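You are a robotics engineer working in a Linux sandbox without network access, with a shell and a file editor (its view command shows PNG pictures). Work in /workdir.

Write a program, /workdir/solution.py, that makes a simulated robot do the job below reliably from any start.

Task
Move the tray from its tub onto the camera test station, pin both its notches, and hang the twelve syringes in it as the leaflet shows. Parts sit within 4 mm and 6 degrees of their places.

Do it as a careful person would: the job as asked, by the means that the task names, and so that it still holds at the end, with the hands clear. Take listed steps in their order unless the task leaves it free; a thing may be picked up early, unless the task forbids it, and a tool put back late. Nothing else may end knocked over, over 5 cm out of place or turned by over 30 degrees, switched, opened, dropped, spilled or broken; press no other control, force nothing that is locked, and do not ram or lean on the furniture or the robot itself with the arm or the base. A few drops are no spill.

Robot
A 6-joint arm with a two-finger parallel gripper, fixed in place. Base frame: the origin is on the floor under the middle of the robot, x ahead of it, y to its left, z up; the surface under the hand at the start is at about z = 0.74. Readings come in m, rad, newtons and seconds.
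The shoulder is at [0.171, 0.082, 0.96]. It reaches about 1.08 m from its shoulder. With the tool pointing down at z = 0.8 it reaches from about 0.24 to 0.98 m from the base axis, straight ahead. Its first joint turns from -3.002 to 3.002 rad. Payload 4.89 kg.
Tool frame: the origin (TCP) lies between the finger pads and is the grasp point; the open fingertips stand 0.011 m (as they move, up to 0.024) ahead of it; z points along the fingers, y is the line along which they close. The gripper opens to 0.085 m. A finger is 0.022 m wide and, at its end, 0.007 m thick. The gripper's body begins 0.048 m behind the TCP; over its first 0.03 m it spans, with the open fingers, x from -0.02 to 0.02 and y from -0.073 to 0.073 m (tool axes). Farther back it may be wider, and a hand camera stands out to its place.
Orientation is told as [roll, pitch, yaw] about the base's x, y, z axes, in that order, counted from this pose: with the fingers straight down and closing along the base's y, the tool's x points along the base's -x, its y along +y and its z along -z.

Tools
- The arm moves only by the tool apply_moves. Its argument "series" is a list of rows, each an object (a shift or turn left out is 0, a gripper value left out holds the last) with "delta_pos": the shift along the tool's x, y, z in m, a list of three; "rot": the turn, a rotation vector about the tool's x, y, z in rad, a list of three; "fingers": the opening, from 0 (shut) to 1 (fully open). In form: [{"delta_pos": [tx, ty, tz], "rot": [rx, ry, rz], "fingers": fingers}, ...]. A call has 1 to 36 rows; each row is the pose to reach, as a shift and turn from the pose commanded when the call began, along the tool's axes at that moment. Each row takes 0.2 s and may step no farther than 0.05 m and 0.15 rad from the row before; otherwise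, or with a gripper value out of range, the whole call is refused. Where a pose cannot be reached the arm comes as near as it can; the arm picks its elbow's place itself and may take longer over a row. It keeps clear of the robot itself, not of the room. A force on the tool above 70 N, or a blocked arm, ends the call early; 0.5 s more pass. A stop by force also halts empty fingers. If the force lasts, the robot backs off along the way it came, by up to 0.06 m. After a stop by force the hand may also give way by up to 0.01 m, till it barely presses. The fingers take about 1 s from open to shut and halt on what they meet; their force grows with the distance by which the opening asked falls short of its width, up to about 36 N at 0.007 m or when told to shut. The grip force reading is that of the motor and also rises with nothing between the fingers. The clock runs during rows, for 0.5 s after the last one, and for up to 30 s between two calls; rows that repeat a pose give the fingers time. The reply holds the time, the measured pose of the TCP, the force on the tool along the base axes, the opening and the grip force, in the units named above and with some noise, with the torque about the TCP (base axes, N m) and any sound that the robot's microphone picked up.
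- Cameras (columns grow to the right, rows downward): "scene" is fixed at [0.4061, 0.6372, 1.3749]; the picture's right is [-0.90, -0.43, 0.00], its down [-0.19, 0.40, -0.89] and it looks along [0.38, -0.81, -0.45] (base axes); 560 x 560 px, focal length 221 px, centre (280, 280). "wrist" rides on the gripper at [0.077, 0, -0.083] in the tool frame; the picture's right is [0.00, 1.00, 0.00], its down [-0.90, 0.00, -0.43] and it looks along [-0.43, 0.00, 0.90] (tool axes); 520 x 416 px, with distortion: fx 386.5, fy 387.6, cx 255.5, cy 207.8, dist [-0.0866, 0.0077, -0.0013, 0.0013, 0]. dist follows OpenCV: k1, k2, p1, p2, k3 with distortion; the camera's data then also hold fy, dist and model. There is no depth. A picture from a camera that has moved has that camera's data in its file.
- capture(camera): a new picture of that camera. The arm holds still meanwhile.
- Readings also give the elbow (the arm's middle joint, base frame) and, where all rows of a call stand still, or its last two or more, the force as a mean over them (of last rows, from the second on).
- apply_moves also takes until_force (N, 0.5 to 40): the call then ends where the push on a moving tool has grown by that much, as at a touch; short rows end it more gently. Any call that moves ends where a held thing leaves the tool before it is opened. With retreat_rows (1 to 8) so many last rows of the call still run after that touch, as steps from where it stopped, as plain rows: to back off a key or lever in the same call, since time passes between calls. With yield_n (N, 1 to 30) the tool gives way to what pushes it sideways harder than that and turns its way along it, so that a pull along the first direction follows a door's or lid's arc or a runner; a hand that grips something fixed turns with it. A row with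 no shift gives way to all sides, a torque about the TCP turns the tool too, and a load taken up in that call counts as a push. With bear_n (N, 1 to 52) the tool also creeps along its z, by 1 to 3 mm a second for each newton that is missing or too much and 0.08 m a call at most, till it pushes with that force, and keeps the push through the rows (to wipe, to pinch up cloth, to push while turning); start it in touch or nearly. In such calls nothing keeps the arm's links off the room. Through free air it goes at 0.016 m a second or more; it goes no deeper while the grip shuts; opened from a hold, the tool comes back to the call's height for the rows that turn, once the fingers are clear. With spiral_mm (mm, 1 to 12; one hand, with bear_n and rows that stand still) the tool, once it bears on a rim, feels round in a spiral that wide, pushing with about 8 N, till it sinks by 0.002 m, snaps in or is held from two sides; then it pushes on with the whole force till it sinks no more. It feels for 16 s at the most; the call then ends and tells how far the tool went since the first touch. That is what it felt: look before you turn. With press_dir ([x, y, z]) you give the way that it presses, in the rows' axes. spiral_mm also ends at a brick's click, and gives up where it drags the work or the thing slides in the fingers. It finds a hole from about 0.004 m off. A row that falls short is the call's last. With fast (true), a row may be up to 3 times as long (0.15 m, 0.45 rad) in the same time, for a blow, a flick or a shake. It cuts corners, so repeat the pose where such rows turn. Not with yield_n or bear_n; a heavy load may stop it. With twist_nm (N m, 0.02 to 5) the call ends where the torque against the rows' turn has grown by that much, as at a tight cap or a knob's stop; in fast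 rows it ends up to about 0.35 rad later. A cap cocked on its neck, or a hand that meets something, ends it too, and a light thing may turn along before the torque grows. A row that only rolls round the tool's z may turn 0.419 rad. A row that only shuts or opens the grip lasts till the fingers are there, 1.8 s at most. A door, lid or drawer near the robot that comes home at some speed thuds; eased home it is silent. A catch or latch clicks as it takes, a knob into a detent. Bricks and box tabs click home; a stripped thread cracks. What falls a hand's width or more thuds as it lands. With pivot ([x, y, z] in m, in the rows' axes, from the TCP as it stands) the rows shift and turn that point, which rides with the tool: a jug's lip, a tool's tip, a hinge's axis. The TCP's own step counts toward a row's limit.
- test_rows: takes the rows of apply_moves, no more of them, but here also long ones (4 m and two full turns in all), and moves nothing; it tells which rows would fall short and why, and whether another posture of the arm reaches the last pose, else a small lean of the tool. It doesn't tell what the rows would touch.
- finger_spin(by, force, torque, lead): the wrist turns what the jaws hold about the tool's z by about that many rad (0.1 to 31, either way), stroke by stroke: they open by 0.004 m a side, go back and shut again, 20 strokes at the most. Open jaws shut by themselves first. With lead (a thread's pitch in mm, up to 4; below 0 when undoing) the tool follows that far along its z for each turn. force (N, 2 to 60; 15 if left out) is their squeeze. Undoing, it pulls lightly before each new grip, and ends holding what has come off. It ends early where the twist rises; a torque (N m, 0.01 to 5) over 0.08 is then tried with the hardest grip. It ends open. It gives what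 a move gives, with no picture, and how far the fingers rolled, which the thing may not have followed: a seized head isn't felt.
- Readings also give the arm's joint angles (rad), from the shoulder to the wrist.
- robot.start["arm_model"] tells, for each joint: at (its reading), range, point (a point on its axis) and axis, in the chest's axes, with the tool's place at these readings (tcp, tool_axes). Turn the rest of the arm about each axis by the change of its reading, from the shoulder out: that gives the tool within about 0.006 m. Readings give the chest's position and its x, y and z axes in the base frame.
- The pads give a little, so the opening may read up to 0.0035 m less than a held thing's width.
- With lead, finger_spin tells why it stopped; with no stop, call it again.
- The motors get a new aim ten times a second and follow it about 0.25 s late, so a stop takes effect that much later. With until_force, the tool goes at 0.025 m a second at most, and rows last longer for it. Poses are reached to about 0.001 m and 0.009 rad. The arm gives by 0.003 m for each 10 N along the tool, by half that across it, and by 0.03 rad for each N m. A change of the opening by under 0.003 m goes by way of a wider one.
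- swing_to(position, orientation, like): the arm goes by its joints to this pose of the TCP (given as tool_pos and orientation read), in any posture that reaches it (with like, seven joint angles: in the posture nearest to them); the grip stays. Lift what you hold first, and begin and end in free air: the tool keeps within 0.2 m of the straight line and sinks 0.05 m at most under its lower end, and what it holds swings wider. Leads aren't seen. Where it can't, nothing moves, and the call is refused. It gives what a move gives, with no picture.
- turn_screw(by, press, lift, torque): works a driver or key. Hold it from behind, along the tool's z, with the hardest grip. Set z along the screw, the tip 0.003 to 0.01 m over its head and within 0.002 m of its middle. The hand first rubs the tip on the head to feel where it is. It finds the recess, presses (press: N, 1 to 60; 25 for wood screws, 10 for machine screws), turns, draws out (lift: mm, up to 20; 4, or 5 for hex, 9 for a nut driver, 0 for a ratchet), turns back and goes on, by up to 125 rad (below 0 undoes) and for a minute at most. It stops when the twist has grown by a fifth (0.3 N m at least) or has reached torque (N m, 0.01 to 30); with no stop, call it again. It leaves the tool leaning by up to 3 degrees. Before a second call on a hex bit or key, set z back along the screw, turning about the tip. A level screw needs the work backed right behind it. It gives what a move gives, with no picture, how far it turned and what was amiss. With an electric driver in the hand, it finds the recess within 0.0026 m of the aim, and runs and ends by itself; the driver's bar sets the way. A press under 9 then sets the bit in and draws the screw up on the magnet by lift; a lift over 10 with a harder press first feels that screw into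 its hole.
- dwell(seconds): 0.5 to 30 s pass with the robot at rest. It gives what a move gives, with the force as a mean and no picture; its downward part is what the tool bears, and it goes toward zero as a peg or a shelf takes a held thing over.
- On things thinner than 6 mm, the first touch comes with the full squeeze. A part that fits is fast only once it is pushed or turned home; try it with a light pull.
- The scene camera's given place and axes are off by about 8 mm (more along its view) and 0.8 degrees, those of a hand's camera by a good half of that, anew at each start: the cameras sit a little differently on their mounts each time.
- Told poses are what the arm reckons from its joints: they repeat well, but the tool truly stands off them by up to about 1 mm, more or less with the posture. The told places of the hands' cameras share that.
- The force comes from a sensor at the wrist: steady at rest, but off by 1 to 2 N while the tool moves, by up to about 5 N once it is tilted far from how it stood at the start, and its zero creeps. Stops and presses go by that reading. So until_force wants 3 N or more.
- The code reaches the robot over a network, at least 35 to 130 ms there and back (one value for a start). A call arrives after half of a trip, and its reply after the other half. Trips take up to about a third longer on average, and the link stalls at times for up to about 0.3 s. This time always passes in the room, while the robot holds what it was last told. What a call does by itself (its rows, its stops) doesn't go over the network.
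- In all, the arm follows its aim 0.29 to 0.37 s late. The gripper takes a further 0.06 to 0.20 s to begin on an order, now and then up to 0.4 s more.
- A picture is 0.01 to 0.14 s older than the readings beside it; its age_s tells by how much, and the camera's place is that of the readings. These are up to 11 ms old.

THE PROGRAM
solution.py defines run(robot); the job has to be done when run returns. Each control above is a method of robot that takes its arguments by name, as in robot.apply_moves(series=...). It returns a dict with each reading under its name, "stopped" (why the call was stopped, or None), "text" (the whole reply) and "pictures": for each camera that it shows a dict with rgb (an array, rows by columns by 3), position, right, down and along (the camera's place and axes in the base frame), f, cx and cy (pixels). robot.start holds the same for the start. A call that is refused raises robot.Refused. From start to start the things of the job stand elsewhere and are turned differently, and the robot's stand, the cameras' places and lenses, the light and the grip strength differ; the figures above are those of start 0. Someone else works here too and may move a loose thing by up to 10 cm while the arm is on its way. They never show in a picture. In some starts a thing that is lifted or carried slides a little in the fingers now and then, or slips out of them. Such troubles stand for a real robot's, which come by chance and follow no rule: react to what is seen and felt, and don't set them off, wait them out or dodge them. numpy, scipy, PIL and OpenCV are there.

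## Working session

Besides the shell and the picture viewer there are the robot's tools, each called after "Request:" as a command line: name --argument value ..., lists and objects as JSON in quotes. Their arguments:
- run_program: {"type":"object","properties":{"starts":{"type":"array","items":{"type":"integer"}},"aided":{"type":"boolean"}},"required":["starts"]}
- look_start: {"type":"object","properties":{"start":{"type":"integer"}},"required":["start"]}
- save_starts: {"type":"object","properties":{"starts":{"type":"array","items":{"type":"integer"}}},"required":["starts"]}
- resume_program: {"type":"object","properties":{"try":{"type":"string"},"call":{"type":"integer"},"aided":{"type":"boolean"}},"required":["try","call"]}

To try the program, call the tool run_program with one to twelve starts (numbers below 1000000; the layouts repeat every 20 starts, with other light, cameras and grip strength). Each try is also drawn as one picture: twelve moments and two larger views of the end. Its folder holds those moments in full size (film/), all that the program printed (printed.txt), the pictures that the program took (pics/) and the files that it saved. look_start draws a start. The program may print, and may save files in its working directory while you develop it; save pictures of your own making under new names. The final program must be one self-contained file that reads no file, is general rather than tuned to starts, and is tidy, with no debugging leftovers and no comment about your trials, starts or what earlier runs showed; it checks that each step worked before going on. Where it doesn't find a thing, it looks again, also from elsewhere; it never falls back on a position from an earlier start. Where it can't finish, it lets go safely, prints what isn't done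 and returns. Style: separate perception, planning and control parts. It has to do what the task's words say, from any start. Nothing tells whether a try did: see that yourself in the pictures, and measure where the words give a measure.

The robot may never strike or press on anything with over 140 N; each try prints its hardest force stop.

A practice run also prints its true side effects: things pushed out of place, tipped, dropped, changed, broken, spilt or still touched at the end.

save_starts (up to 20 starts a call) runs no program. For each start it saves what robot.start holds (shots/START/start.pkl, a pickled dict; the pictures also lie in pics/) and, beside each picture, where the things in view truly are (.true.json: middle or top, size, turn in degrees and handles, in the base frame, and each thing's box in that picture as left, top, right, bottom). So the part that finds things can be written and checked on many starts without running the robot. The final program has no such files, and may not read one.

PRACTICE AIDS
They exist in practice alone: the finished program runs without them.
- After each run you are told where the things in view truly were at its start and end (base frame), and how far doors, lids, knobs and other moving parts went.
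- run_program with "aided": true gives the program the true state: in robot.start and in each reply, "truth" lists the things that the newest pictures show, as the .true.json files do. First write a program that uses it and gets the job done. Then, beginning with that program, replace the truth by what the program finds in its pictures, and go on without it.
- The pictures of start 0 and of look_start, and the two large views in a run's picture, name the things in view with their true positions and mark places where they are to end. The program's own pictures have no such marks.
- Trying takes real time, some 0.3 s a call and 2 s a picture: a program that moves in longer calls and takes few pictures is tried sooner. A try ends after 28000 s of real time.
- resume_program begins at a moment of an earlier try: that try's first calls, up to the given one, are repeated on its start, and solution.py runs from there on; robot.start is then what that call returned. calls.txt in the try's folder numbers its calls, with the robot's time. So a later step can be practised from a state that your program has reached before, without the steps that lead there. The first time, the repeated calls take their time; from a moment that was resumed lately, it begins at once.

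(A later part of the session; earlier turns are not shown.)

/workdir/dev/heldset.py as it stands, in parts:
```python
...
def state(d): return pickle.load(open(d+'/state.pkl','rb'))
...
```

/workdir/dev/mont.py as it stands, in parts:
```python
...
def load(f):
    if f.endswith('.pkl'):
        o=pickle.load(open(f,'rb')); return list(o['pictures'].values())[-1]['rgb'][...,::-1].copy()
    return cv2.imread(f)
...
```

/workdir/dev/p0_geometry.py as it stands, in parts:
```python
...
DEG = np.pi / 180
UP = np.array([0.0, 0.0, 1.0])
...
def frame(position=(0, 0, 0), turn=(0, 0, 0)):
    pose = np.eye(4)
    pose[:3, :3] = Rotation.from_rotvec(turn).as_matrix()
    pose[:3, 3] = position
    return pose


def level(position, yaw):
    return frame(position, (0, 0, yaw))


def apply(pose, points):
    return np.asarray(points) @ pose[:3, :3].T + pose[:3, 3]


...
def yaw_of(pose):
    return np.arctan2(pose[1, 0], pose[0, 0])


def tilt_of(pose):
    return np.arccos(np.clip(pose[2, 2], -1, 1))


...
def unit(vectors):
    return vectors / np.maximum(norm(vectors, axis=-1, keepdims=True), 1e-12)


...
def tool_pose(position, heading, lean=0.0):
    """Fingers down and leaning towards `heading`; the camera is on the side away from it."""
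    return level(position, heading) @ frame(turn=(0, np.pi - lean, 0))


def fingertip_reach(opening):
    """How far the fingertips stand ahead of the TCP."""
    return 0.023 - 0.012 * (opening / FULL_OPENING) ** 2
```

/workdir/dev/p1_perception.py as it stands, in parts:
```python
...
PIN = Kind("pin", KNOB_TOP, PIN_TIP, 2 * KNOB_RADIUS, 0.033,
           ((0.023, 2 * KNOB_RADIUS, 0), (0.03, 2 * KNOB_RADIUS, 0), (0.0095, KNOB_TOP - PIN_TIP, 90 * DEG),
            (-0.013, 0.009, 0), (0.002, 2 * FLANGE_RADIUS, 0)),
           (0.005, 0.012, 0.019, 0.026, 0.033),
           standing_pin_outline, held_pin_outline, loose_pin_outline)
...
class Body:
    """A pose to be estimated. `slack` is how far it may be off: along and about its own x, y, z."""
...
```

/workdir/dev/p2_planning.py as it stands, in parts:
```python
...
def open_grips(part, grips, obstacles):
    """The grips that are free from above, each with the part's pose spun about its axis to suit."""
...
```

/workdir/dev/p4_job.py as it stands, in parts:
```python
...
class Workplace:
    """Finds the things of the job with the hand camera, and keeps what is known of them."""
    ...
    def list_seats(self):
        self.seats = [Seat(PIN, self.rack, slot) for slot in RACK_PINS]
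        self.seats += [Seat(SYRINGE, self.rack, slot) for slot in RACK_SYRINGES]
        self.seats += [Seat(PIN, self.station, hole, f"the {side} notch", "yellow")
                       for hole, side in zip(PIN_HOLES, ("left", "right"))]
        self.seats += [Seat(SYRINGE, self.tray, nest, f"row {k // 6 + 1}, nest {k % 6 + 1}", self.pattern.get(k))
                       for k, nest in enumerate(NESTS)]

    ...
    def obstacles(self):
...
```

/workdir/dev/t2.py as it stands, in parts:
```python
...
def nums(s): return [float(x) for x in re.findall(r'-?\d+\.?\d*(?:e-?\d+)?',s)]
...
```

Request:
run_program --starts '[9,10,11,12,13,14,15,17]' --aided true

```text
start 9: the program ran to its end; ended at 595 s after 311 calls; force stops 0; side effects: none; picture: runs/022_start9/film.png
truly, at the start (base frame, m): wide-bore test tray middle [0.897, 0.03, 0.826], turned -128.0 degrees; locating pin middle [0.442, -0.322, 0.841], turned 45.0 degrees; locating pin middle [0.4, -0.364, 0.841], turned 45.0 degrees; red test syringe middle [0.612, -0.463, 0.815], turned 45.0 degrees; red test syringe middle [0.573, -0.424, 0.815], turned 45.0 degrees; red test syringe middle [0.534, -0.385, 0.815], turned 45.0 degrees; red test syringe middle [0.495, -0.346, 0.815], turned 45.0 degrees; blue test syringe middle [0.576, -0.499, 0.815], turned 45.0 degrees; blue test syringe middle [0.537, -0.46, 0.815], turned 45.0 degrees; blue test syringe middle [0.499, -0.421, 0.815], turned 45.0 degrees; blue test syringe middle [0.46, -0.382, 0.815], turned 45.0 degrees; green test syringe middle [0.541, -0.534, 0.815], turned 45.0 degrees; green test syringe middle [0.502, -0.495, 0.815], turned 45.0 degrees; green test syringe middle [0.463, -0.456, 0.815], turned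 45.0 degrees; green test syringe middle [0.424, -0.417, 0.815], turned 45.0 degrees
truly, at the end (base frame, m): wide-bore test tray middle [0.69, -0.229, 0.845], turned -135.0 degrees; locating pin middle [0.775, -0.144, 0.834], turned -55.0 degrees; locating pin middle [0.604, -0.315, 0.834], turned 46.0 degrees; red test syringe middle [0.612, -0.463, 0.815], turned 45.0 degrees; red test syringe middle [0.573, -0.424, 0.815], turned 45.0 degrees; red test syringe middle [0.534, -0.385, 0.815], turned 45.0 degrees; red test syringe middle [0.495, -0.346, 0.815], turned 45.0 degrees; blue test syringe middle [0.576, -0.499, 0.815], turned 45.0 degrees; blue test syringe middle [0.537, -0.46, 0.815], turned 45.0 degrees; blue test syringe middle [0.499, -0.421, 0.815], turned 45.0 degrees; blue test syringe middle [0.46, -0.382, 0.815], turned 45.0 degrees; green test syringe middle [0.541, -0.534, 0.815], turned 45.0 degrees; green test syringe middle [0.502, -0.495, 0.815], turned 45.0 degrees; green test syringe middle [0.463, -0.456, 0.815], turned 45.0 degrees; green test syringe middle [0.424, -0.417, 0.815], turned 45.0 degrees; leaflet middle [0.966, -0.421, 0.873], turned -149.0 degrees
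Setback: the held thing left the tool (injected)
stopped as planned

start 10: the program ran to its end; ended at 1108 s after 767 calls; force stops 0; side effects: none; picture: runs/022_start10/film.png
truly, at the start (base frame, m): wide-bore test tray middle [0.943, 0.118, 0.826], turned -144.0 degrees; locating pin middle [0.477, -0.216, 0.841], turned 45.0 degrees; locating pin middle [0.435, -0.258, 0.841], turned 45.0 degrees; red test syringe middle [0.647, -0.357, 0.815], turned 45.0 degrees; red test syringe middle [0.608, -0.318, 0.815], turned 45.0 degrees; red test syringe middle [0.569, -0.279, 0.815], turned 45.0 degrees; red test syringe middle [0.53, -0.241, 0.815], turned 45.0 degrees; blue test syringe middle [0.612, -0.393, 0.815], turned 45.0 degrees; blue test syringe middle [0.573, -0.354, 0.815], turned 45.0 degrees; blue test syringe middle [0.534, -0.315, 0.815], turned 45.0 degrees; blue test syringe middle [0.495, -0.276, 0.815], turned 45.0 degrees; green test syringe middle [0.576, -0.428, 0.815], turned 45.0 degrees; green test syringe middle [0.537, -0.389, 0.815], turned 45.0 degrees; green test syringe middle [0.498, -0.35, 0.815], turned 45.0 degrees; green test syringe middle [0.46, -0.311, 0.815], turned 45.0 degrees
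truly, at the end (base frame, m): wide-bore test tray middle [0.724, -0.123, 0.845], turned -135.0 degrees; locating pin middle [0.81, -0.039, 0.834], turned 45.0 degrees; locating pin middle [0.545, -0.182, 0.751], turned -72.0 degrees; red test syringe middle [0.647, -0.357, 0.815], turned 45.0 degrees; red test syringe middle [0.608, -0.318, 0.815], turned 45.0 degrees; red test syringe middle [0.569, -0.279, 0.815], turned 45.0 degrees; red test syringe middle [0.53, -0.241, 0.815], turned 45.0 degrees; blue test syringe middle [0.612, -0.393, 0.815], turned 45.0 degrees; blue test syringe middle [0.573, -0.354, 0.815], turned 45.0 degrees; blue test syringe middle [0.534, -0.315, 0.815], turned 45.0 degrees; blue test syringe middle [0.495, -0.276, 0.815], turned 45.0 degrees; green test syringe middle [0.576, -0.428, 0.815], turned 45.0 degrees; green test syringe middle [0.537, -0.389, 0.815], turned 45.0 degrees; green test syringe middle [0.498, -0.35, 0.815], turned 45.0 degrees; green test syringe middle [0.46, -0.311, 0.815], turned 45.0 degrees; test tray tub middle [0.943, 0.118, 0.788], turned -144.0 degrees
Setback: the held thing left the tool (injected)
Setback: a fallen pin lies where the fingers can't get at it
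Setback: a fallen pin lies where the fingers can't get at it
Setback: a fallen pin lies where the fingers can't get at it
Setback: a fallen pin lies where the fingers can't get at it
Setback: a fallen pin lies where the fingers can't get at it
Setback: a fallen pin lies where the fingers can't get at it
Setback: a part isn't in its place
Setback: a part isn't in its place
Setback: a part isn't in its place
Setback: a part isn't in its place
Setback: a part isn't in its place
Setback: a part isn't in its place
Setback: a part isn't in its place
Setback: a part isn't in its place
Setback: a part isn't in its place
Gave up. Not done: the yellow pin in the right notch; the red syringe in row 1, nest 1; the blue syringe in row 1, nest 3; the green syringe in row 1, nest 5; the green syringe in row 2, nest 2; the red syringe in row 2, nest 4; the blue syringe in row 2, nest 6; the blue syringe in row 3, nest 1; the green syringe in row 3, nest 3; the red syringe in row 3, nest 5; the red syringe in row 4, nest 2; the green syringe in row 4, nest 4; the blue syringe in row 4, nest 6

start 11: the program ran to its end; ended at 285 s after 180 calls; force stops 0; side effects: none; picture: runs/022_start11/film.png
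truly, at the start (base frame, m): wide-bore test tray middle [1.036, -0.08, 0.826], turned -140.0 degrees; locating pin middle [0.513, -0.322, 0.841], turned 45.0 degrees; locating pin middle [0.47, -0.364, 0.841], turned 45.0 degrees; red test syringe middle [0.682, -0.463, 0.815], turned 45.0 degrees; red test syringe middle [0.643, -0.424, 0.815], turned 45.0 degrees; red test syringe middle [0.605, -0.385, 0.815], turned 45.0 degrees; red test syringe middle [0.566, -0.346, 0.815], turned 45.0 degrees; blue test syringe middle [0.647, -0.499, 0.815], turned 45.0 degrees; blue test syringe middle [0.608, -0.46, 0.815], turned 45.0 degrees; blue test syringe middle [0.569, -0.421, 0.815], turned 45.0 degrees; blue test syringe middle [0.53, -0.382, 0.815], turned 45.0 degrees; green test syringe middle [0.612, -0.534, 0.815], turned 45.0 degrees; green test syringe middle [0.573, -0.495, 0.815], turned 45.0 degrees; green test syringe middle [0.534, -0.456, 0.815], turned 45.0 degrees; green test syringe middle [0.495, -0.417, 0.815], turned 45.0 degrees
truly, at the end (base frame, m): wide-bore test tray middle [0.759, -0.23, 0.845], turned -135.0 degrees; locating pin middle [0.845, -0.144, 0.834], turned -164.0 degrees; locating pin middle [0.674, -0.315, 0.834], turned 45.0 degrees; red test syringe middle [0.682, -0.463, 0.815], turned 45.0 degrees; red test syringe middle [0.643, -0.424, 0.815], turned 45.0 degrees; red test syringe middle [0.605, -0.385, 0.815], turned 45.0 degrees; red test syringe middle [0.566, -0.346, 0.815], turned 45.0 degrees; blue test syringe middle [0.647, -0.499, 0.815], turned 45.0 degrees; blue test syringe middle [0.608, -0.46, 0.815], turned 45.0 degrees; blue test syringe middle [0.569, -0.421, 0.815], turned 45.0 degrees;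 blue test syringe middle [0.53, -0.382, 0.815], turned 45.0 degrees; green test syringe middle [0.612, -0.534, 0.815], turned 45.0 degrees; green test syringe middle [0.573, -0.495, 0.815], turned 45.0 degrees; green test syringe middle [0.534, -0.456, 0.815], turned 45.0 degrees; green test syringe middle [0.495, -0.417, 0.815], turned 45.0 degrees; leaflet middle [0.973, -0.49, 0.873], turned -135.0 degrees
Setback: the held thing left the tool (injected)
stopped as planned

start 12: the program ran to its end; ended at 1144 s after 793 calls; force stops 0; side effects: none; picture: runs/022_start12/film.png
truly, at the start (base frame, m): wide-bore test tray middle [0.95, 0.086, 0.826], turned -144.0 degrees; locating pin middle [0.407, -0.216, 0.841], turned 45.0 degrees; locating pin middle [0.364, -0.258, 0.841], turned 45.0 degrees; red test syringe middle [0.576, -0.357, 0.815], turned 45.0 degrees; red test syringe middle [0.537, -0.318, 0.815], turned 45.0 degrees; red test syringe middle [0.498, -0.279, 0.815], turned 45.0 degrees; red test syringe middle [0.46, -0.241, 0.815], turned 45.0 degrees; blue test syringe middle [0.541, -0.393, 0.815], turned 45.0 degrees; blue test syringe middle [0.502, -0.354, 0.815], turned 45.0 degrees; blue test syringe middle [0.463, -0.315, 0.815], turned 45.0 degrees; blue test syringe middle [0.424, -0.276, 0.815], turned 45.0 degrees; green test syringe middle [0.428, -0.35, 0.815], turned 45.0 degrees; green test syringe middle [0.389, -0.311, 0.815], turned 45.0 degrees
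truly, at the end (base frame, m): wide-bore test tray middle [0.654, -0.124, 0.845], turned -135.0 degrees; locating pin middle [0.792, 0.091, 0.751], turned -19.0 degrees; locating pin middle [0.739, -0.038, 0.834], turned 45.0 degrees; red test syringe middle [0.576, -0.357, 0.815], turned 45.0 degrees; red test syringe middle [0.537, -0.318, 0.815], turned 45.0 degrees; red test syringe middle [0.498, -0.279, 0.815], turned 45.0 degrees; red test syringe middle [0.46, -0.241, 0.815], turned 45.0 degrees; blue test syringe middle [0.541, -0.393, 0.815], turned 45.0 degrees; blue test syringe middle [0.502, -0.354, 0.815], turned 45.0 degrees; blue test syringe middle [0.463, -0.315, 0.815], turned 45.0 degrees; blue test syringe middle [0.424, -0.276, 0.815], turned 45.0 degrees; green test syringe middle [0.428, -0.35, 0.815], turned 45.0 degrees; green test syringe middle [0.389, -0.311, 0.815], turned 45.0 degrees
Setback: the held thing left the tool (injected)
Setback: a fallen pin lies where the fingers can't get at it
Setback: a fallen pin lies where the fingers can't get at it
Setback: a fallen pin lies where the fingers can't get at it
Setback: a fallen pin lies where the fingers can't get at it
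Setback: a fallen pin lies where the fingers can't get at it
Setback: a fallen pin lies where the fingers can't get at it
Setback: a part isn't in its place
Setback: a part isn't in its place
Setback: a part isn't in its place
Setback: a part isn't in its place
Setback: a part isn't in its place
Setback: a part isn't in its place
Setback: a part isn't in its place
Setback: a part isn't in its place
Setback: a part isn't in its place
Gave up. Not done: the yellow pin in the right notch; the red syringe in row 1, nest 1; the blue syringe in row 1, nest 3; the green syringe in row 1, nest 5; the green syringe in row 2, nest 2; the red syringe in row 2, nest 4; the blue syringe in row 2, nest 6; the blue syringe in row 3, nest 1; the green syringe in row 3, nest 3; the red syringe in row 3, nest 5; the red syringe in row 4, nest 2; the green syringe in row 4, nest 4; the blue syringe in row 4, nest 6

start 13: the program ran to its end; ended at 1100 s after 773 calls; force stops 0; side effects: none; picture: runs/022_start13/film.png
truly, at the start (base frame, m): wide-bore test tray middle [1.021, 0.01, 0.826], turned -144.0 degrees; locating pin middle [0.513, -0.322, 0.841], turned 45.0 degrees; locating pin middle [0.47, -0.364, 0.841], turned 45.0 degrees; red test syringe middle [0.682, -0.463, 0.815], turned 45.0 degrees; red test syringe middle [0.643, -0.424, 0.815], turned 45.0 degrees; red test syringe middle [0.605, -0.385, 0.815], turned 45.0 degrees; red test syringe middle [0.566, -0.346, 0.815], turned 45.0 degrees; blue test syringe middle [0.647, -0.499, 0.815], turned 45.0 degrees; blue test syringe middle [0.608, -0.46, 0.815], turned 45.0 degrees; blue test syringe middle [0.569, -0.421, 0.815], turned 45.0 degrees; blue test syringe middle [0.53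, -0.382, 0.815], turned 45.0 degrees; green test syringe middle [0.612, -0.534, 0.815], turned 45.0 degrees; green test syringe middle [0.573, -0.495, 0.815], turned 45.0 degrees; green test syringe middle [0.534, -0.456, 0.815], turned 45.0 degrees; green test syringe middle [0.495, -0.417, 0.815], turned 45.0 degrees
truly, at the end (base frame, m): wide-bore test tray middle [0.76, -0.229, 0.845], turned -135.0 degrees; locating pin middle [0.739, -0.184, 0.841], turned -53.0 degrees; locating pin middle [0.846, -0.144, 0.834], turned 45.0 degrees; red test syringe middle [0.682, -0.463, 0.815], turned 45.0 degrees; red test syringe middle [0.643, -0.424, 0.815], turned 45.0 degrees; red test syringe middle [0.605, -0.385, 0.815], turned 45.0 degrees; red test syringe middle [0.566, -0.346, 0.815], turned 45.0 degrees; blue test syringe middle [0.647, -0.499, 0.815], turned 45.0 degrees; blue test syringe middle [0.608, -0.46, 0.815], turned 45.0 degrees; blue test syringe middle [0.569, -0.421, 0.815], turned 45.0 degrees; blue test syringe middle [0.53, -0.382, 0.815], turned 45.0 degrees; green test syringe middle [0.612, -0.534, 0.815], turned 45.0 degrees; green test syringe middle [0.573, -0.495, 0.815], turned 45.0 degrees; green test syringe middle [0.534, -0.456, 0.815], turned 45.0 degrees; green test syringe middle [0.495, -0.417, 0.815], turned 45.0 degrees
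Setback: the held thing left the tool (injected)
Setback: a fallen pin lies where the fingers can't get at it
Setback: a fallen pin lies where the fingers can't get at it
Setback: a fallen pin lies where the fingers can't get at it
Setback: a fallen pin lies where the fingers can't get at it
Setback: a fallen pin lies where the fingers can't get at it
Setback: a fallen pin lies where the fingers can't get at it
Setback: a part isn't in its place
Setback: a part isn't in its place
Setback: a part isn't in its place
Setback: a part isn't in its place
Setback: a part isn't in its place
Setback: a part isn't in its place
Setback: a part isn't in its place
Setback: a part isn't in its place
Setback: a part isn't in its place
Gave up. Not done: the yellow pin in the right notch; the red syringe in row 1, nest 1; the blue syringe in row 1, nest 3; the green syringe in row 1, nest 5; the green syringe in row 2, nest 2; the red syringe in row 2, nest 4; the blue syringe in row 2, nest 6; the blue syringe in row 3, nest 1; the green syringe in row 3, nest 3; the red syringe in row 3, nest 5; the red syringe in row 4, nest 2; the green syringe in row 4, nest 4; the blue syringe in row 4, nest 6

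start 14: the program ran to its end; ended at 1159 s after 791 calls; force stops 0; side effects: none; picture: runs/022_start14/film.png
truly, at the start (base frame, m): wide-bore test tray middle [1.057, 0.082, 0.826], turned -132.0 degrees; locating pin middle [0.548, -0.216, 0.841], turned 45.0 degrees; locating pin middle [0.506, -0.258, 0.841], turned 45.0 degrees; red test syringe middle [0.718, -0.357, 0.815], turned 45.0 degrees; red test syringe middle [0.679, -0.318, 0.815], turned 45.0 degrees; red test syringe middle [0.64, -0.279, 0.815], turned 45.0 degrees; red test syringe middle [0.601, -0.24, 0.815], turned 45.0 degrees; blue test syringe middle [0.682, -0.392, 0.815], turned 45.0 degrees; blue test syringe middle [0.643, -0.354, 0.815], turned 45.0 degrees; blue test syringe middle [0.605, -0.315, 0.815], turned 45.0 degrees; blue test syringe middle [0.566, -0.276, 0.815], turned 45.0 degrees; green test syringe middle [0.647, -0.428, 0.815], turned 45.0 degrees; green test syringe middle [0.608, -0.389, 0.815], turned 45.0 degrees; green test syringe middle [0.569, -0.35, 0.815], turned 45.0 degrees; green test syringe middle [0.53, -0.311, 0.815], turned 45.0 degrees
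truly, at the end (base frame, m): wide-bore test tray middle [0.796, -0.124, 0.845], turned -135.0 degrees; locating pin middle [0.899, -0.009, 0.751], turned 116.0 degrees; locating pin middle [0.881, -0.038, 0.834], turned 45.0 degrees; red test syringe middle [0.718, -0.357, 0.815], turned 45.0 degrees; red test syringe middle [0.679, -0.318, 0.815], turned 45.0 degrees; red test syringe middle [0.64, -0.279, 0.815], turned 45.0 degrees; red test syringe middle [0.601, -0.24, 0.815], turned 45.0 degrees; blue test syringe middle [0.682, -0.392, 0.815], turned 45.0 degrees; blue test syringe middle [0.643, -0.354, 0.815], turned 45.0 degrees; blue test syringe middle [0.605, -0.315, 0.815], turned 45.0 degrees; blue test syringe middle [0.566, -0.276, 0.815], turned 45.0 degrees; green test syringe middle [0.647, -0.428, 0.815], turned 45.0 degrees; green test syringe middle [0.608, -0.389, 0.815], turned 45.0 degrees; green test syringe middle [0.569, -0.35, 0.815], turned 45.0 degrees; green test syringe middle [0.53, -0.311, 0.815], turned 45.0 degrees
Setback: the held thing left the tool (injected)
Setback: a fallen pin lies where the fingers can't get at it
Setback: a fallen pin lies where the fingers can't get at it
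Setback: a fallen pin lies where the fingers can't get at it
Setback: a fallen pin lies where the fingers can't get at it
Setback: a fallen pin lies where the fingers can't get at it
Setback: a fallen pin lies where the fingers can't get at it
Setback: a part isn't in its place
Setback: a part isn't in its place
Setback: a part isn't in its place
Setback: a part isn't in its place
Setback: a part isn't in its place
Setback: a part isn't in its place
Setback: a part isn't in its place
Setback: a part isn't in its place
Setback: a part isn't in its place
Gave up. Not done: the yellow pin in the right notch; the red syringe in row 1, nest 1; the blue syringe in row 1, nest 3; the green syringe in row 1, nest 5; the green syringe in row 2, nest 2; the red syringe in row 2, nest 4; the blue syringe in row 2, nest 6; the blue syringe in row 3, nest 1; the green syringe in row 3, nest 3; the red syringe in row 3, nest 5; the red syringe in row 4, nest 2; the green syringe in row 4, nest 4; the blue syringe in row 4, nest 6

start 15: the program ran to its end; ended at 416 s after 238 calls; force stops 0; side effects: none; picture: runs/022_start15/film.png
truly, at the start (base frame, m): wide-bore test tray middle [0.986, 0.047, 0.826], turned -143.0 degrees; locating pin middle [0.442, -0.251, 0.841], turned 45.0 degrees; locating pin middle [0.4, -0.293, 0.841], turned 45.0 degrees; red test syringe middle [0.612, -0.392, 0.815], turned 45.0 degrees; red test syringe middle [0.573, -0.354, 0.815], turned 45.0 degrees; red test syringe middle [0.534, -0.315, 0.815], turned 45.0 degrees; red test syringe middle [0.495, -0.276, 0.815], turned 45.0 degrees; blue test syringe middle [0.576, -0.428, 0.815], turned 45.0 degrees; blue test syringe middle [0.499, -0.35, 0.815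], turned 45.0 degrees; blue test syringe middle [0.46, -0.311, 0.815], turned 45.0 degrees; green test syringe middle [0.541, -0.463, 0.815], turned 45.0 degrees; green test syringe middle [0.502, -0.424, 0.815], turned 45.0 degrees; green test syringe middle [0.463, -0.385, 0.815], turned 45.0 degrees; green test syringe middle [0.424, -0.346, 0.815], turned 45.0 degrees
truly, at the end (base frame, m): wide-bore test tray middle [0.689, -0.159, 0.845], turned -135.0 degrees; locating pin middle [0.775, -0.073, 0.834], turned 167.0 degrees; locating pin middle [0.604, -0.244, 0.834], turned 45.0 degrees; red test syringe middle [0.612, -0.392, 0.815], turned 45.0 degrees; red test syringe middle [0.573, -0.354, 0.815], turned 45.0 degrees; red test syringe middle [0.534, -0.315, 0.815], turned 45.0 degrees; red test syringe middle [0.495, -0.276, 0.815], turned 45.0 degrees; blue test syringe middle [0.576, -0.428, 0.815], turned 45.0 degrees; blue test syringe middle [0.537, -0.389, 0.815], turned 45.0 degrees; blue test syringe middle [0.499, -0.35, 0.815], turned 45.0 degrees; blue test syringe middle [0.46, -0.311, 0.815], turned 45.0 degrees; green test syringe middle [0.541, -0.463, 0.815], turned 45.0 degrees; green test syringe middle [0.502, -0.424, 0.815], turned 45.0 degrees; green test syringe middle [0.463, -0.385, 0.815], turned 45.0 degrees; green test syringe middle [0.424, -0.346, 0.815], turned 45.0 degrees; leaflet middle [0.888, -0.416, 0.873], turned -139.0 degrees
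Setback: the held thing left the tool (injected)
stopped as planned

start 17: the program ran to its end; ended at 1100 s after 773 calls; force stops 0; side effects: none; picture: runs/022_start17/film.png
truly, at the start (base frame, m): wide-bore test tray middle [0.907, -0.054, 0.826], turned -153.0 degrees; locating pin middle [0.371, -0.322, 0.841], turned 45.0 degrees; locating pin middle [0.329, -0.364, 0.841], turned 45.0 degrees; red test syringe middle [0.541, -0.463, 0.815], turned 45.0 degrees; red test syringe middle [0.502, -0.424, 0.815], turned 45.0 degrees; red test syringe middle [0.463, -0.385, 0.815], turned 45.0 degrees; red test syringe middle [0.424, -0.346, 0.815], turned 45.0 degrees; blue test syringe middle [0.506, -0.499, 0.815], turned 45.0 degrees; blue test syringe middle [0.467, -0.46, 0.815], turned 45.0 degrees; blue test syringe middle [0.428, -0.421, 0.815], turned 45.0 degrees; blue test syringe middle [0.389, -0.382, 0.815], turned 45.0 degrees; green test syringe middle [0.47, -0.534, 0.815], turned 45.0 degrees; green test syringe middle [0.431, -0.495, 0.815], turned 45.0 degrees; green test syringe middle [0.392, -0.456, 0.815], turned 45.0 degrees; green test syringe middle [0.354, -0.417, 0.815], turned 45.0 degrees
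truly, at the end (base frame, m): wide-bore test tray middle [0.618, -0.231, 0.845], turned -135.0 degrees; locating pin middle [0.579, -0.206, 0.841], turned -20.0 degrees; locating pin middle [0.704, -0.144, 0.834], turned 45.0 degrees; red test syringe middle [0.541, -0.463, 0.815], turned 45.0 degrees; red test syringe middle [0.502, -0.424, 0.815], turned 45.0 degrees; red test syringe middle [0.463, -0.385, 0.815], turned 45.0 degrees; red test syringe middle [0.424, -0.346, 0.815], turned 45.0 degrees; blue test syringe middle [0.506, -0.499, 0.815], turned 45.0 degrees; blue test syringe middle [0.467, -0.46, 0.815], turned 45.0 degrees; blue test syringe middle [0.428, -0.421, 0.815], turned 45.0 degrees; blue test syringe middle [0.389, -0.382, 0.815], turned 45.0 degrees; green test syringe middle [0.47, -0.534, 0.815], turned 45.0 degrees; green test syringe middle [0.431, -0.495, 0.815], turned 45.0 degrees; green test syringe middle [0.392, -0.456, 0.815], turned 45.0 degrees; green test syringe middle [0.354, -0.417, 0.815], turned 45.0 degrees
Setback: the held thing left the tool (injected)
Setback: a fallen pin lies where the fingers can't get at it
Setback: a fallen pin lies where the fingers can't get at it
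Setback: a fallen pin lies where the fingers can't get at it
Setback: a fallen pin lies where the fingers can't get at it
Setback: a fallen pin lies where the fingers can't get at it
Setback: a fallen pin lies where the fingers can't get at it
Setback: a part isn't in its place
Setback: a part isn't in its place
Setback: a part isn't in its place
Setback: a part isn't in its place
Setback: a part isn't in its place
Setback: a part isn't in its place
Setback: a part isn't in its place
Setback: a part isn't in its place
Setback: a part isn't in its place
Gave up. Not done: the yellow pin in the right notch; the red syringe in row 1, nest 1; the blue syringe in row 1, nest 3; the green syringe in row 1, nest 5; the green syringe in row 2, nest 2; the red syringe in row 2, nest 4; the blue syringe in row 2, nest 6; the blue syringe in row 3, nest 1; the green syringe in row 3, nest 3; the red syringe in row 3, nest 5; the red syringe in row 4, nest 2; the green syringe in row 4, nest 4; the blue syringe in row 4, nest 6
```

```bash
cd /workdir; ls runs | tail -12; cat dev/t2.py; cat > tmp/where.py <<'EOF'
__name__='x'
exec(open('/workdir/dev/t2.py').read())
import pickle,re,glob
for s in (10,12,13,14,17):
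    d='/workdir/runs/022_start%d'%s
    st=pickle.load(open(d+'/state.pkl','rb'))
    L=[l for l in open(d+'/log.txt') if l.startswith('fallen')]
    n=[float(x) for x in re.findall(r'-?\d+\.?\d*(?:e-?\d+)?',L[0])]
    S=inv(st['station'])
    print(s,n[0],np.round(apply(S,n[1:4])*1000),np.round(S[:3,:3]@n[4:7],2),'tub',np.round((S@st['tub'])[:3,3]*1000),round(yaw_of(S@st['tub'])/DEG),'rack',np.round((S@st['rack'])[:3,3]*1000))
EOF
python3 tmp/where.py
```

```text
020_start7
020_start8
021_start16
021_start3
022_start10
022_start11
022_start12
022_start13
022_start14
022_start15
022_start17
022_start9
import sys,time,pickle,glob,json,re,os
_n=__name__; __name__='x'
exec(open('/workdir/dev/t1.py').read())
__name__=_n
exec(open('/workdir/dev/p2_planning.py').read())
def nums(s): return [float(x) for x in re.findall(r'-?\d+\.?\d*(?:e-?\d+)?',s)]
class Run:
    def __init__(s,d):
        s.d=d; s.L=open(d+'/log.txt').read().split('\n')
        pics=sorted(glob.glob(d+'/pics/*_wrist.png'),key=lambda f:int(os.path.basename(f).split('_')[0]))[1:]
        s.pic={}; s.open={}; s.after={}; w=0.085; k=0; s.mount=newmount(); cur=None
        for l in s.L:
            t=l.strip()
            if t.startswith('#'):
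                n=int(t.split()[0][1:]); cur=None
                if 'capture' in t:
                    if k<len(pics): s.pic[n]=pics[k]
                    s.open[n]=w; k+=1; cur=n; s.after[n]=[]
                elif ' w ' in t: w=float(t.split(' w ')[1].split()[0])
            elif cur: s.after[cur].append(t)
            if t.startswith('seated'): m=nums(t)[-6:]; s.mount.pose=frame(m[:3],m[3:])
            if t.startswith('calibrated'): m=nums(t)[:6]; s.mount.pose=frame(m[:3],m[3:])
    def view(s,n):
        p=json.load(open(s.pic[n][:-3]+'json')); p['rgb']=cv2.imread(s.pic[n])[...,::-1]
        return mk(p,s.mount,s.open[n])
10 0.856 [168. -85. -73.] [-0.89  0.43 -0.15] tub [-326.  -17.   12.] 171 rack [270.   1.   8.]
12 0.872 [-248.  -55.  -73.] [ 0.77  0.6  -0.23] tub [-358.   58.   12.] 172 rack [270.   2.   7.]
13 0.883 [-17. -46.  17.] [-0.98  0.09 -0.15] tub [-352.   13.   12.] 171 rack [271.   2.   7.]
14 0.789 [-154.   -9.  -72.] [-0.96  0.23 -0.18] tub [-330.   38.   12.] -177 rack [270.   1.   8.]
17 0.844 [ 12. -45.  17.] [ 0.98  0.12 -0.18] tub [-328.   79.   12.] 162 rack [270.   0.   7.]
```

View /workdir/runs/022_start13/film.png

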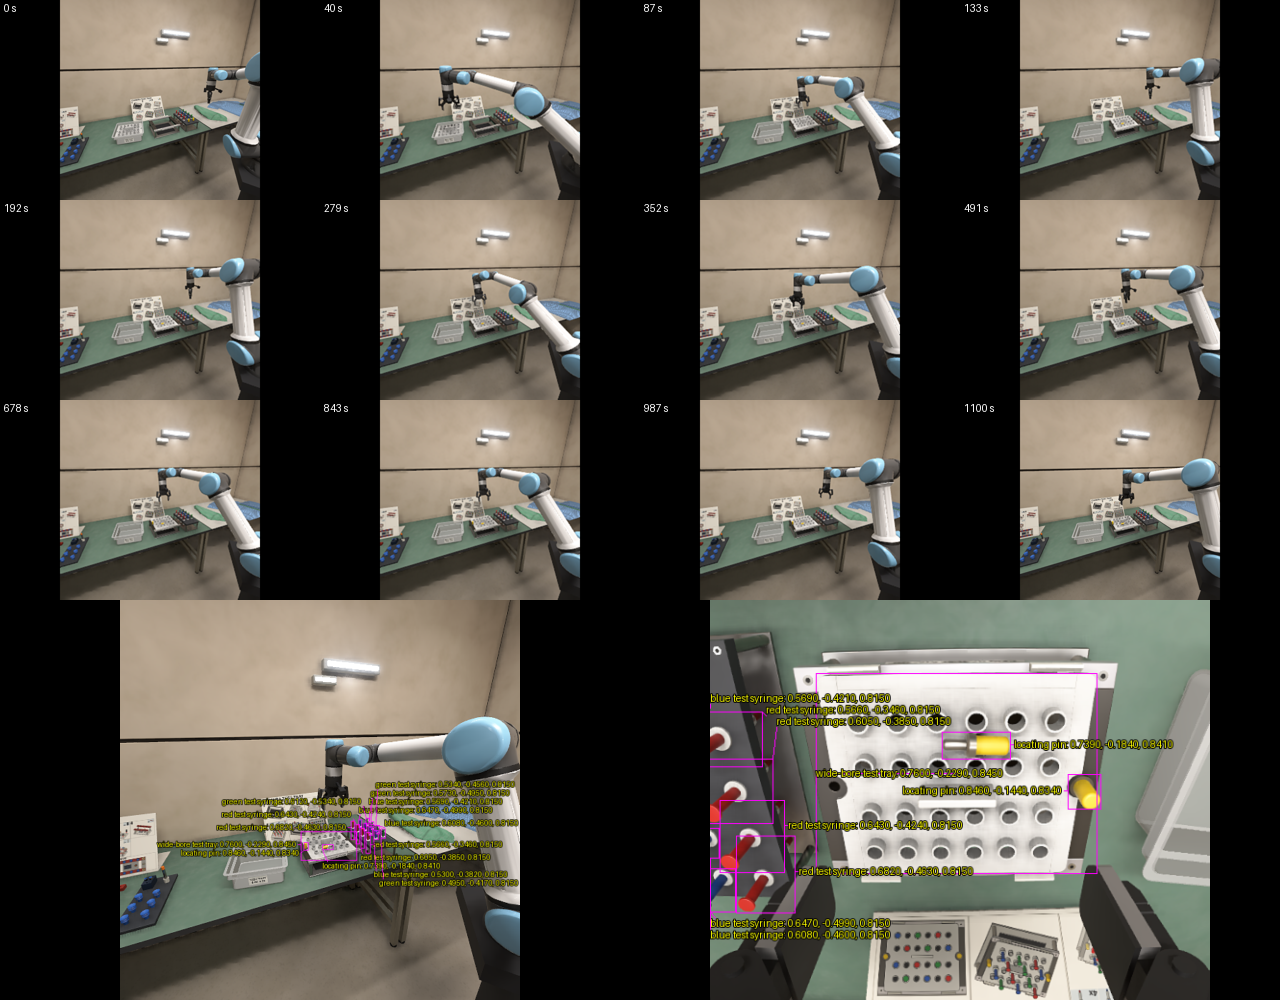

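```bash
cd /workdir; cat dev/tplan.py | head -40; cat > tmp/lane.py <<'EOF'
__name__='x'
exec(open('/workdir/dev/t2.py').read())
def trace(*a): pass
exec(open('/workdir/dev/p3_control.py').read()); exec(open('/workdir/dev/p4_job.py').read())
def side(kind,bites):
    for bite, lean, (height, width, roll), flip in itertools.product(bites, (0, 20, -20, 40, -40), kind.side_grips, (0, np.pi)):
        contact = tool_pose((bite - 0.003 * abs(np.sin(lean * DEG)), 0, height), 0, np.pi / 2)
        hand = frame(turn=(0, lean * DEG, 0)) @ frame((0.008 * np.sign(lean), 0, -fingertip_reach(width)))
        yield contact @ level((0, 0, 0), roll + flip) @ hand, width, (bite,lean,height,roll)
for s in (13,17,10,12,14):
    d='/workdir/runs/022_start%d'%s
    st=pickle.load(open(d+'/state.pkl','rb'))
    n=nums([l for l in open(d+'/log.txt') if l.startswith('fallen')][0])
    ax=unit(np.array(n[4:7])); turn=np.cross(UP,ax); pose=frame(n[1:4],unit(turn)*np.arccos(ax[2]))@frame(-0.0095*UP)
    w=Workplace(None); w.bench=st['bench']; w.rack=Body(st['rack']); w.station=Body(st['station']); w.tray.pose=st['tray']; w.tub=Body(st['tub']); w.pattern=st['pattern']; w.list_seats()
    for seat in w.seats[2:15]: seat.colour='red'
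    ob=w.obstacles(); print('==',s)
    for g,width,info in side(PIN,(0.0025,0.001,0,-0.001,-0.002)):
        r=list(open_grips(pose,[(g,width)],ob))
        if r:
            t=r[0][0]@g; tips=apply(inv(pose)@t,[(x,0,fingertip_reach(width)) for x in (-0.011,0.011)])
            print('  ',info,len(r),'tilt',round(180-tilt_of(t)/DEG))
EOF
python3 tmp/lane.py
```

```text
import pickle,time,sys
__name__='x'
exec(''.join(open('/workdir/dev/%s.py'%n).read() for n in ('p0_geometry','p1_perception','p2_planning','p3_control','p4_job')))
np.set_printoptions(precision=3,suppress=True,linewidth=200)
class R:
    def test_rows(s,series): return {'text':''}
def job_for(s,stock,run='015'):
    r=R(); r.start=pickle.load(open('/workdir/shots/%d/start.pkl'%s,'rb')); j=Job(r); p=j.place
    st=pickle.load(open('/workdir/runs/%s_start%d/state.pkl'%(run,s),'rb'))
    p.rack,p.station,p.tray=(Body(st[k]) for k in ('rack','station','tray')); p.bench=st['bench']; p.tub=Body(st['tub'] if st.get('tub') is not None else frame((5,5,0))); p.pattern=st['pattern']; p.list_seats()
    for seat,c in zip(p.seats,stock): seat.colour={k[0]:k for k in COLOURS}.get(c)
    return j
def pose_of(mid,axis,kind=SYRINGE):
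    axis=unit(np.array(axis)); rv=np.cross(UP,axis); P=frame(mid,unit(rv)*np.arccos(axis[2])); return P@frame(-(kind.top+kind.tip)/2*UP)
def stocks(s):
    L=open('/workdir/runs/015_start%d/log.txt'%s).read().split('\n'); return [next(l for l in L[i:] if l.startswith('stock')).split()[1] for i,l in enumerate(L) if l.startswith('NOTE')]
C=[(0,1,[ 0.8157,-0.1464,0.8513],[0.3974,0.9163,0.0497]),(3,0,[0.8743,-0.2208,0.7503],[-0.9561,-0.2822,0.0786]),(3,1,[0.4335,-0.2875,0.8434],[-0.7056,-0.7059,0.0622]),(3,2,[0.6174,-0.2572,0.7505],[0.8981,-0.4344,0.069]),(7,0,[0.8723,-0.1146,0.8419],[0.7,0.7112,0.0648]),(7,1,[0.6798,-0.262,0.8407],[-0.8852,-0.4186,0.2029]),(7,2,[0.7154,-0.2783,0.8453],[-0.9356,0.2106,0.2833]),(16,1,[0.646,-0.2157,0.8409],[-0.0875,0.9914,0.0971])]
def show(j,kind,P):
    t=time.time()
    try:
        part,grip,width,goal,seat=j.plan_rescue(kind,P,j.place.skyline+0.13); print('   ',seat and seat.place, grip[:3,3]*1000,width,'lean %.0f tilt %.0f'%(180-tilt_of(grip)/DEG,180-tilt_of(part@grip)/DEG),round(time.time()-t,1)); return goal if seat is None else None
    except Setback as e: print('   ',e,round(time.time()-t,1))
if len(sys.argv)>1:
  for s,k,mid,ax in C:
    st=stocks(s)[k]; print(s,k,st); j=job_for(s,st); g=show(j,SYRINGE,pose_of(mid,ax))
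    if g is not None: show(j,SYRINGE,g)
for s,st,mid,ax in ((4,'.yrrrrbbbbgggg',[0.6317,-0.0846,0.8421],[0.6643,0.7305,-0.1581]),(11,'..rrrrbbbbggggy',[0.6969,-0.311,0.842],[0.3401,0.9244,-0.1728]),(16,'.yrrrrbbbbgggg',[0.6048,0.0939,0.7507],[0.811,-0.5626,-0.1606]),(13,'.yrrrrbbbbgggg',[0.5274,-0.3435,0.8437],[0.7156,-0.6827,-0.1474])):
    j=job_for(s,st,'016'); print('pin',s,apply(inv(j.place.station.pose),mid)); g=show(j,PIN,pose_of(mid,ax,PIN))
    if g is not None: show(j,PIN,raised(g,-0.0015)@frame(turn=(0,4*DEG,0)))
for s in (4,12,3):
    j=job_for(s,'.yrrrrbbbbgggg','017'); print('laid',s); show(j,PIN,raised(j.place.seats[0].lying_pose(),-0.0015)@frame(turn=(0,4*DEG,0)))
== 13
   (0.0025, 20, -0.013, 0) 1 tilt 29
   (0.0025, -20, -0.013, 0) 1 tilt 29
   (0.0025, 40, -0.013, 0) 1 tilt 49
   (0.001, 20, -0.013, 0) 1 tilt 29
   (0.001, -20, -0.013, 0) 1 tilt 29
   (0.001, 40, 0.0095, 1.5707963267948966) 1 tilt 40
   (0.001, 40, -0.013, 0) 1 tilt 49
   (0.001, -40, 0.0095, 1.5707963267948966) 1 tilt 40
   (0, 20, 0.0095, 1.5707963267948966) 1 tilt 40
   (0, 20, -0.013, 0) 2 tilt 29
   (0, 20, -0.013, 0) 2 tilt 11
   (0, -20, 0.0095, 1.5707963267948966) 1 tilt 40
   (0, -20, -0.013, 0) 2 tilt 11
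   (0, -20, -0.013, 0) 2 tilt 29
   (0, 40, 0.0095, 1.5707963267948966) 1 tilt 32
   (0, 40, 0.0095, 1.5707963267948966) 1 tilt 40
   (0, 40, -0.013, 0) 1 tilt 49
   (0, 40, -0.013, 0) 1 tilt 33
   (0, -40, 0.0095, 1.5707963267948966) 1 tilt 40
   (0, -40, 0.0095, 1.5707963267948966) 1 tilt 32
   (0, -40, -0.013, 0) 1 tilt 33
   (-0.001, 20, 0.0095, 1.5707963267948966) 2 tilt 22
   (-0.001, 20, 0.0095, 1.5707963267948966) 1 tilt 40
   (-0.001, 20, -0.013, 0) 3 tilt 29
   (-0.001, 20, -0.013, 0) 2 tilt 11
   (-0.001, -20, 0.0095, 1.5707963267948966) 1 tilt 40
   (-0.001, -20, 0.0095, 1.5707963267948966) 2 tilt 22
   (-0.001, -20, -0.013, 0) 2 tilt 11
   (-0.001, -20, -0.013, 0) 3 tilt 29
   (-0.001, 40, 0.023, 0) 1 tilt 49
   (-0.001, 40, 0.0095, 1.5707963267948966) 2 tilt 22
   (-0.001, 40, 0.0095, 1.5707963267948966) 2 tilt 31
   (-0.001, 40, -0.013, 0) 1 tilt 49
   (-0.001, 40, -0.013, 0) 2 tilt 31
   (-0.001, -40, 0.023, 0) 1 tilt 49
   (-0.001, -40, 0.0095, 1.5707963267948966) 2 tilt 31
   (-0.001, -40, 0.0095, 1.5707963267948966) 2 tilt 22
   (-0.001, -40, -0.013, 0) 2 tilt 31
   (-0.002, 0, -0.013, 0) 1 tilt 9
   (-0.002, 0, -0.013, 0) 1 tilt 9
   (-0.002, 20, 0.0095, 1.5707963267948966) 2 tilt 22
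   (-0.002, 20, 0.0095, 1.5707963267948966) 2 tilt 31
   (-0.002, 20, -0.013, 0) 3 tilt 29
   (-0.002, 20, -0.013, 0) 2 tilt 11
   (-0.002, 20, 0.002, 0) 1 tilt 11
   (-0.002, -20, 0.0095, 1.5707963267948966) 2 tilt 31
   (-0.002, -20, 0.0095, 1.5707963267948966) 2 tilt 22
   (-0.002, -20, -0.013, 0) 2 tilt 11
   (-0.002, -20, -0.013, 0) 3 tilt 29
   (-0.002, -20, 0.002, 0) 1 tilt 11
   (-0.002, 40, 0.023, 0) 1 tilt 49
   (-0.002, 40, 0.023, 0) 1 tilt 33
   (-0.002, 40, 0.0095, 1.5707963267948966) 2 tilt 22
   (-0.002, 40, 0.0095, 1.5707963267948966) 2 tilt 31
   (-0.002, 40, -0.013, 0) 1 tilt 49
   (-0.002, 40, -0.013, 0) 2 tilt 31
   (-0.002, 40, 0.002, 0) 1 tilt 31
   (-0.002, -40, 0.023, 0) 1 tilt 33
   (-0.002, -40, 0.023, 0) 1 tilt 49
   (-0.002, -40, 0.0095, 1.5707963267948966) 2 tilt 31
   (-0.002, -40, 0.0095, 1.5707963267948966) 2 tilt 22
   (-0.002, -40, -0.013, 0) 2 tilt 31
   (-0.002, -40, 0.002, 0) 1 tilt 31
== 17
   (0.001, 40, 0.002, 0) 1 tilt 30
   (0.001, -40, 0.002, 0) 1 tilt 30
   (0, 20, -0.013, 0) 1 tilt 10
   (0, 20, 0.002, 0) 1 tilt 10
   (0, -20, -0.013, 0) 1 tilt 10
   (0, -20, 0.002, 0) 1 tilt 10
   (0, 40, -0.013, 0) 1 tilt 51
   (0, 40, -0.013, 0) 1 tilt 30
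   (0, 40, 0.002, 0) 1 tilt 30
   (0, -40, -0.013, 0) 1 tilt 30
   (0, -40, 0.002, 0) 1 tilt 30
   (-0.001, 0, -0.013, 0) 1 tilt 10
   (-0.001, 0, -0.013, 0) 1 tilt 10
   (-0.001, 20, -0.013, 0) 2 tilt 30
   (-0.001, 20, -0.013, 0) 2 tilt 10
   (-0.001, 20, 0.002, 0) 1 tilt 10
   (-0.001, -20, -0.013, 0) 2 tilt 10
   (-0.001, -20, -0.013, 0) 2 tilt 30
   (-0.001, -20, 0.002, 0) 1 tilt 10
   (-0.001, 40, -0.013, 0) 1 tilt 51
   (-0.001, 40, -0.013, 0) 1 tilt 30
   (-0.001, 40, 0.002, 0) 2 tilt 30
   (-0.001, -40, -0.013, 0) 1 tilt 30
   (-0.001, -40, 0.002, 0) 2 tilt 30
   (-0.002, 0, -0.013, 0) 2 tilt 10
   (-0.002, 0, -0.013, 0) 2 tilt 10
   (-0.002, 20, -0.013, 0) 2 tilt 30
   (-0.002, 20, -0.013, 0) 3 tilt 10
   (-0.002, 20, 0.002, 0) 1 tilt 30
   (-0.002, 20, 0.002, 0) 1 tilt 10
   (-0.002, -20, -0.013, 0) 3 tilt 10
   (-0.002, -20, -0.013, 0) 2 tilt 30
   (-0.002, -20, 0.002, 0) 1 tilt 10
   (-0.002, -20, 0.002, 0) 1 tilt 30
   (-0.002, 40, -0.013, 0) 1 tilt 51
   (-0.002, 40, -0.013, 0) 2 tilt 30
   (-0.002, 40, 0.002, 0) 1 tilt 50
   (-0.002, 40, 0.002, 0) 2 tilt 30
   (-0.002, -40, -0.013, 0) 2 tilt 30
   (-0.002, -40, 0.002, 0) 2 tilt 30
== 10
== 12
== 14
```

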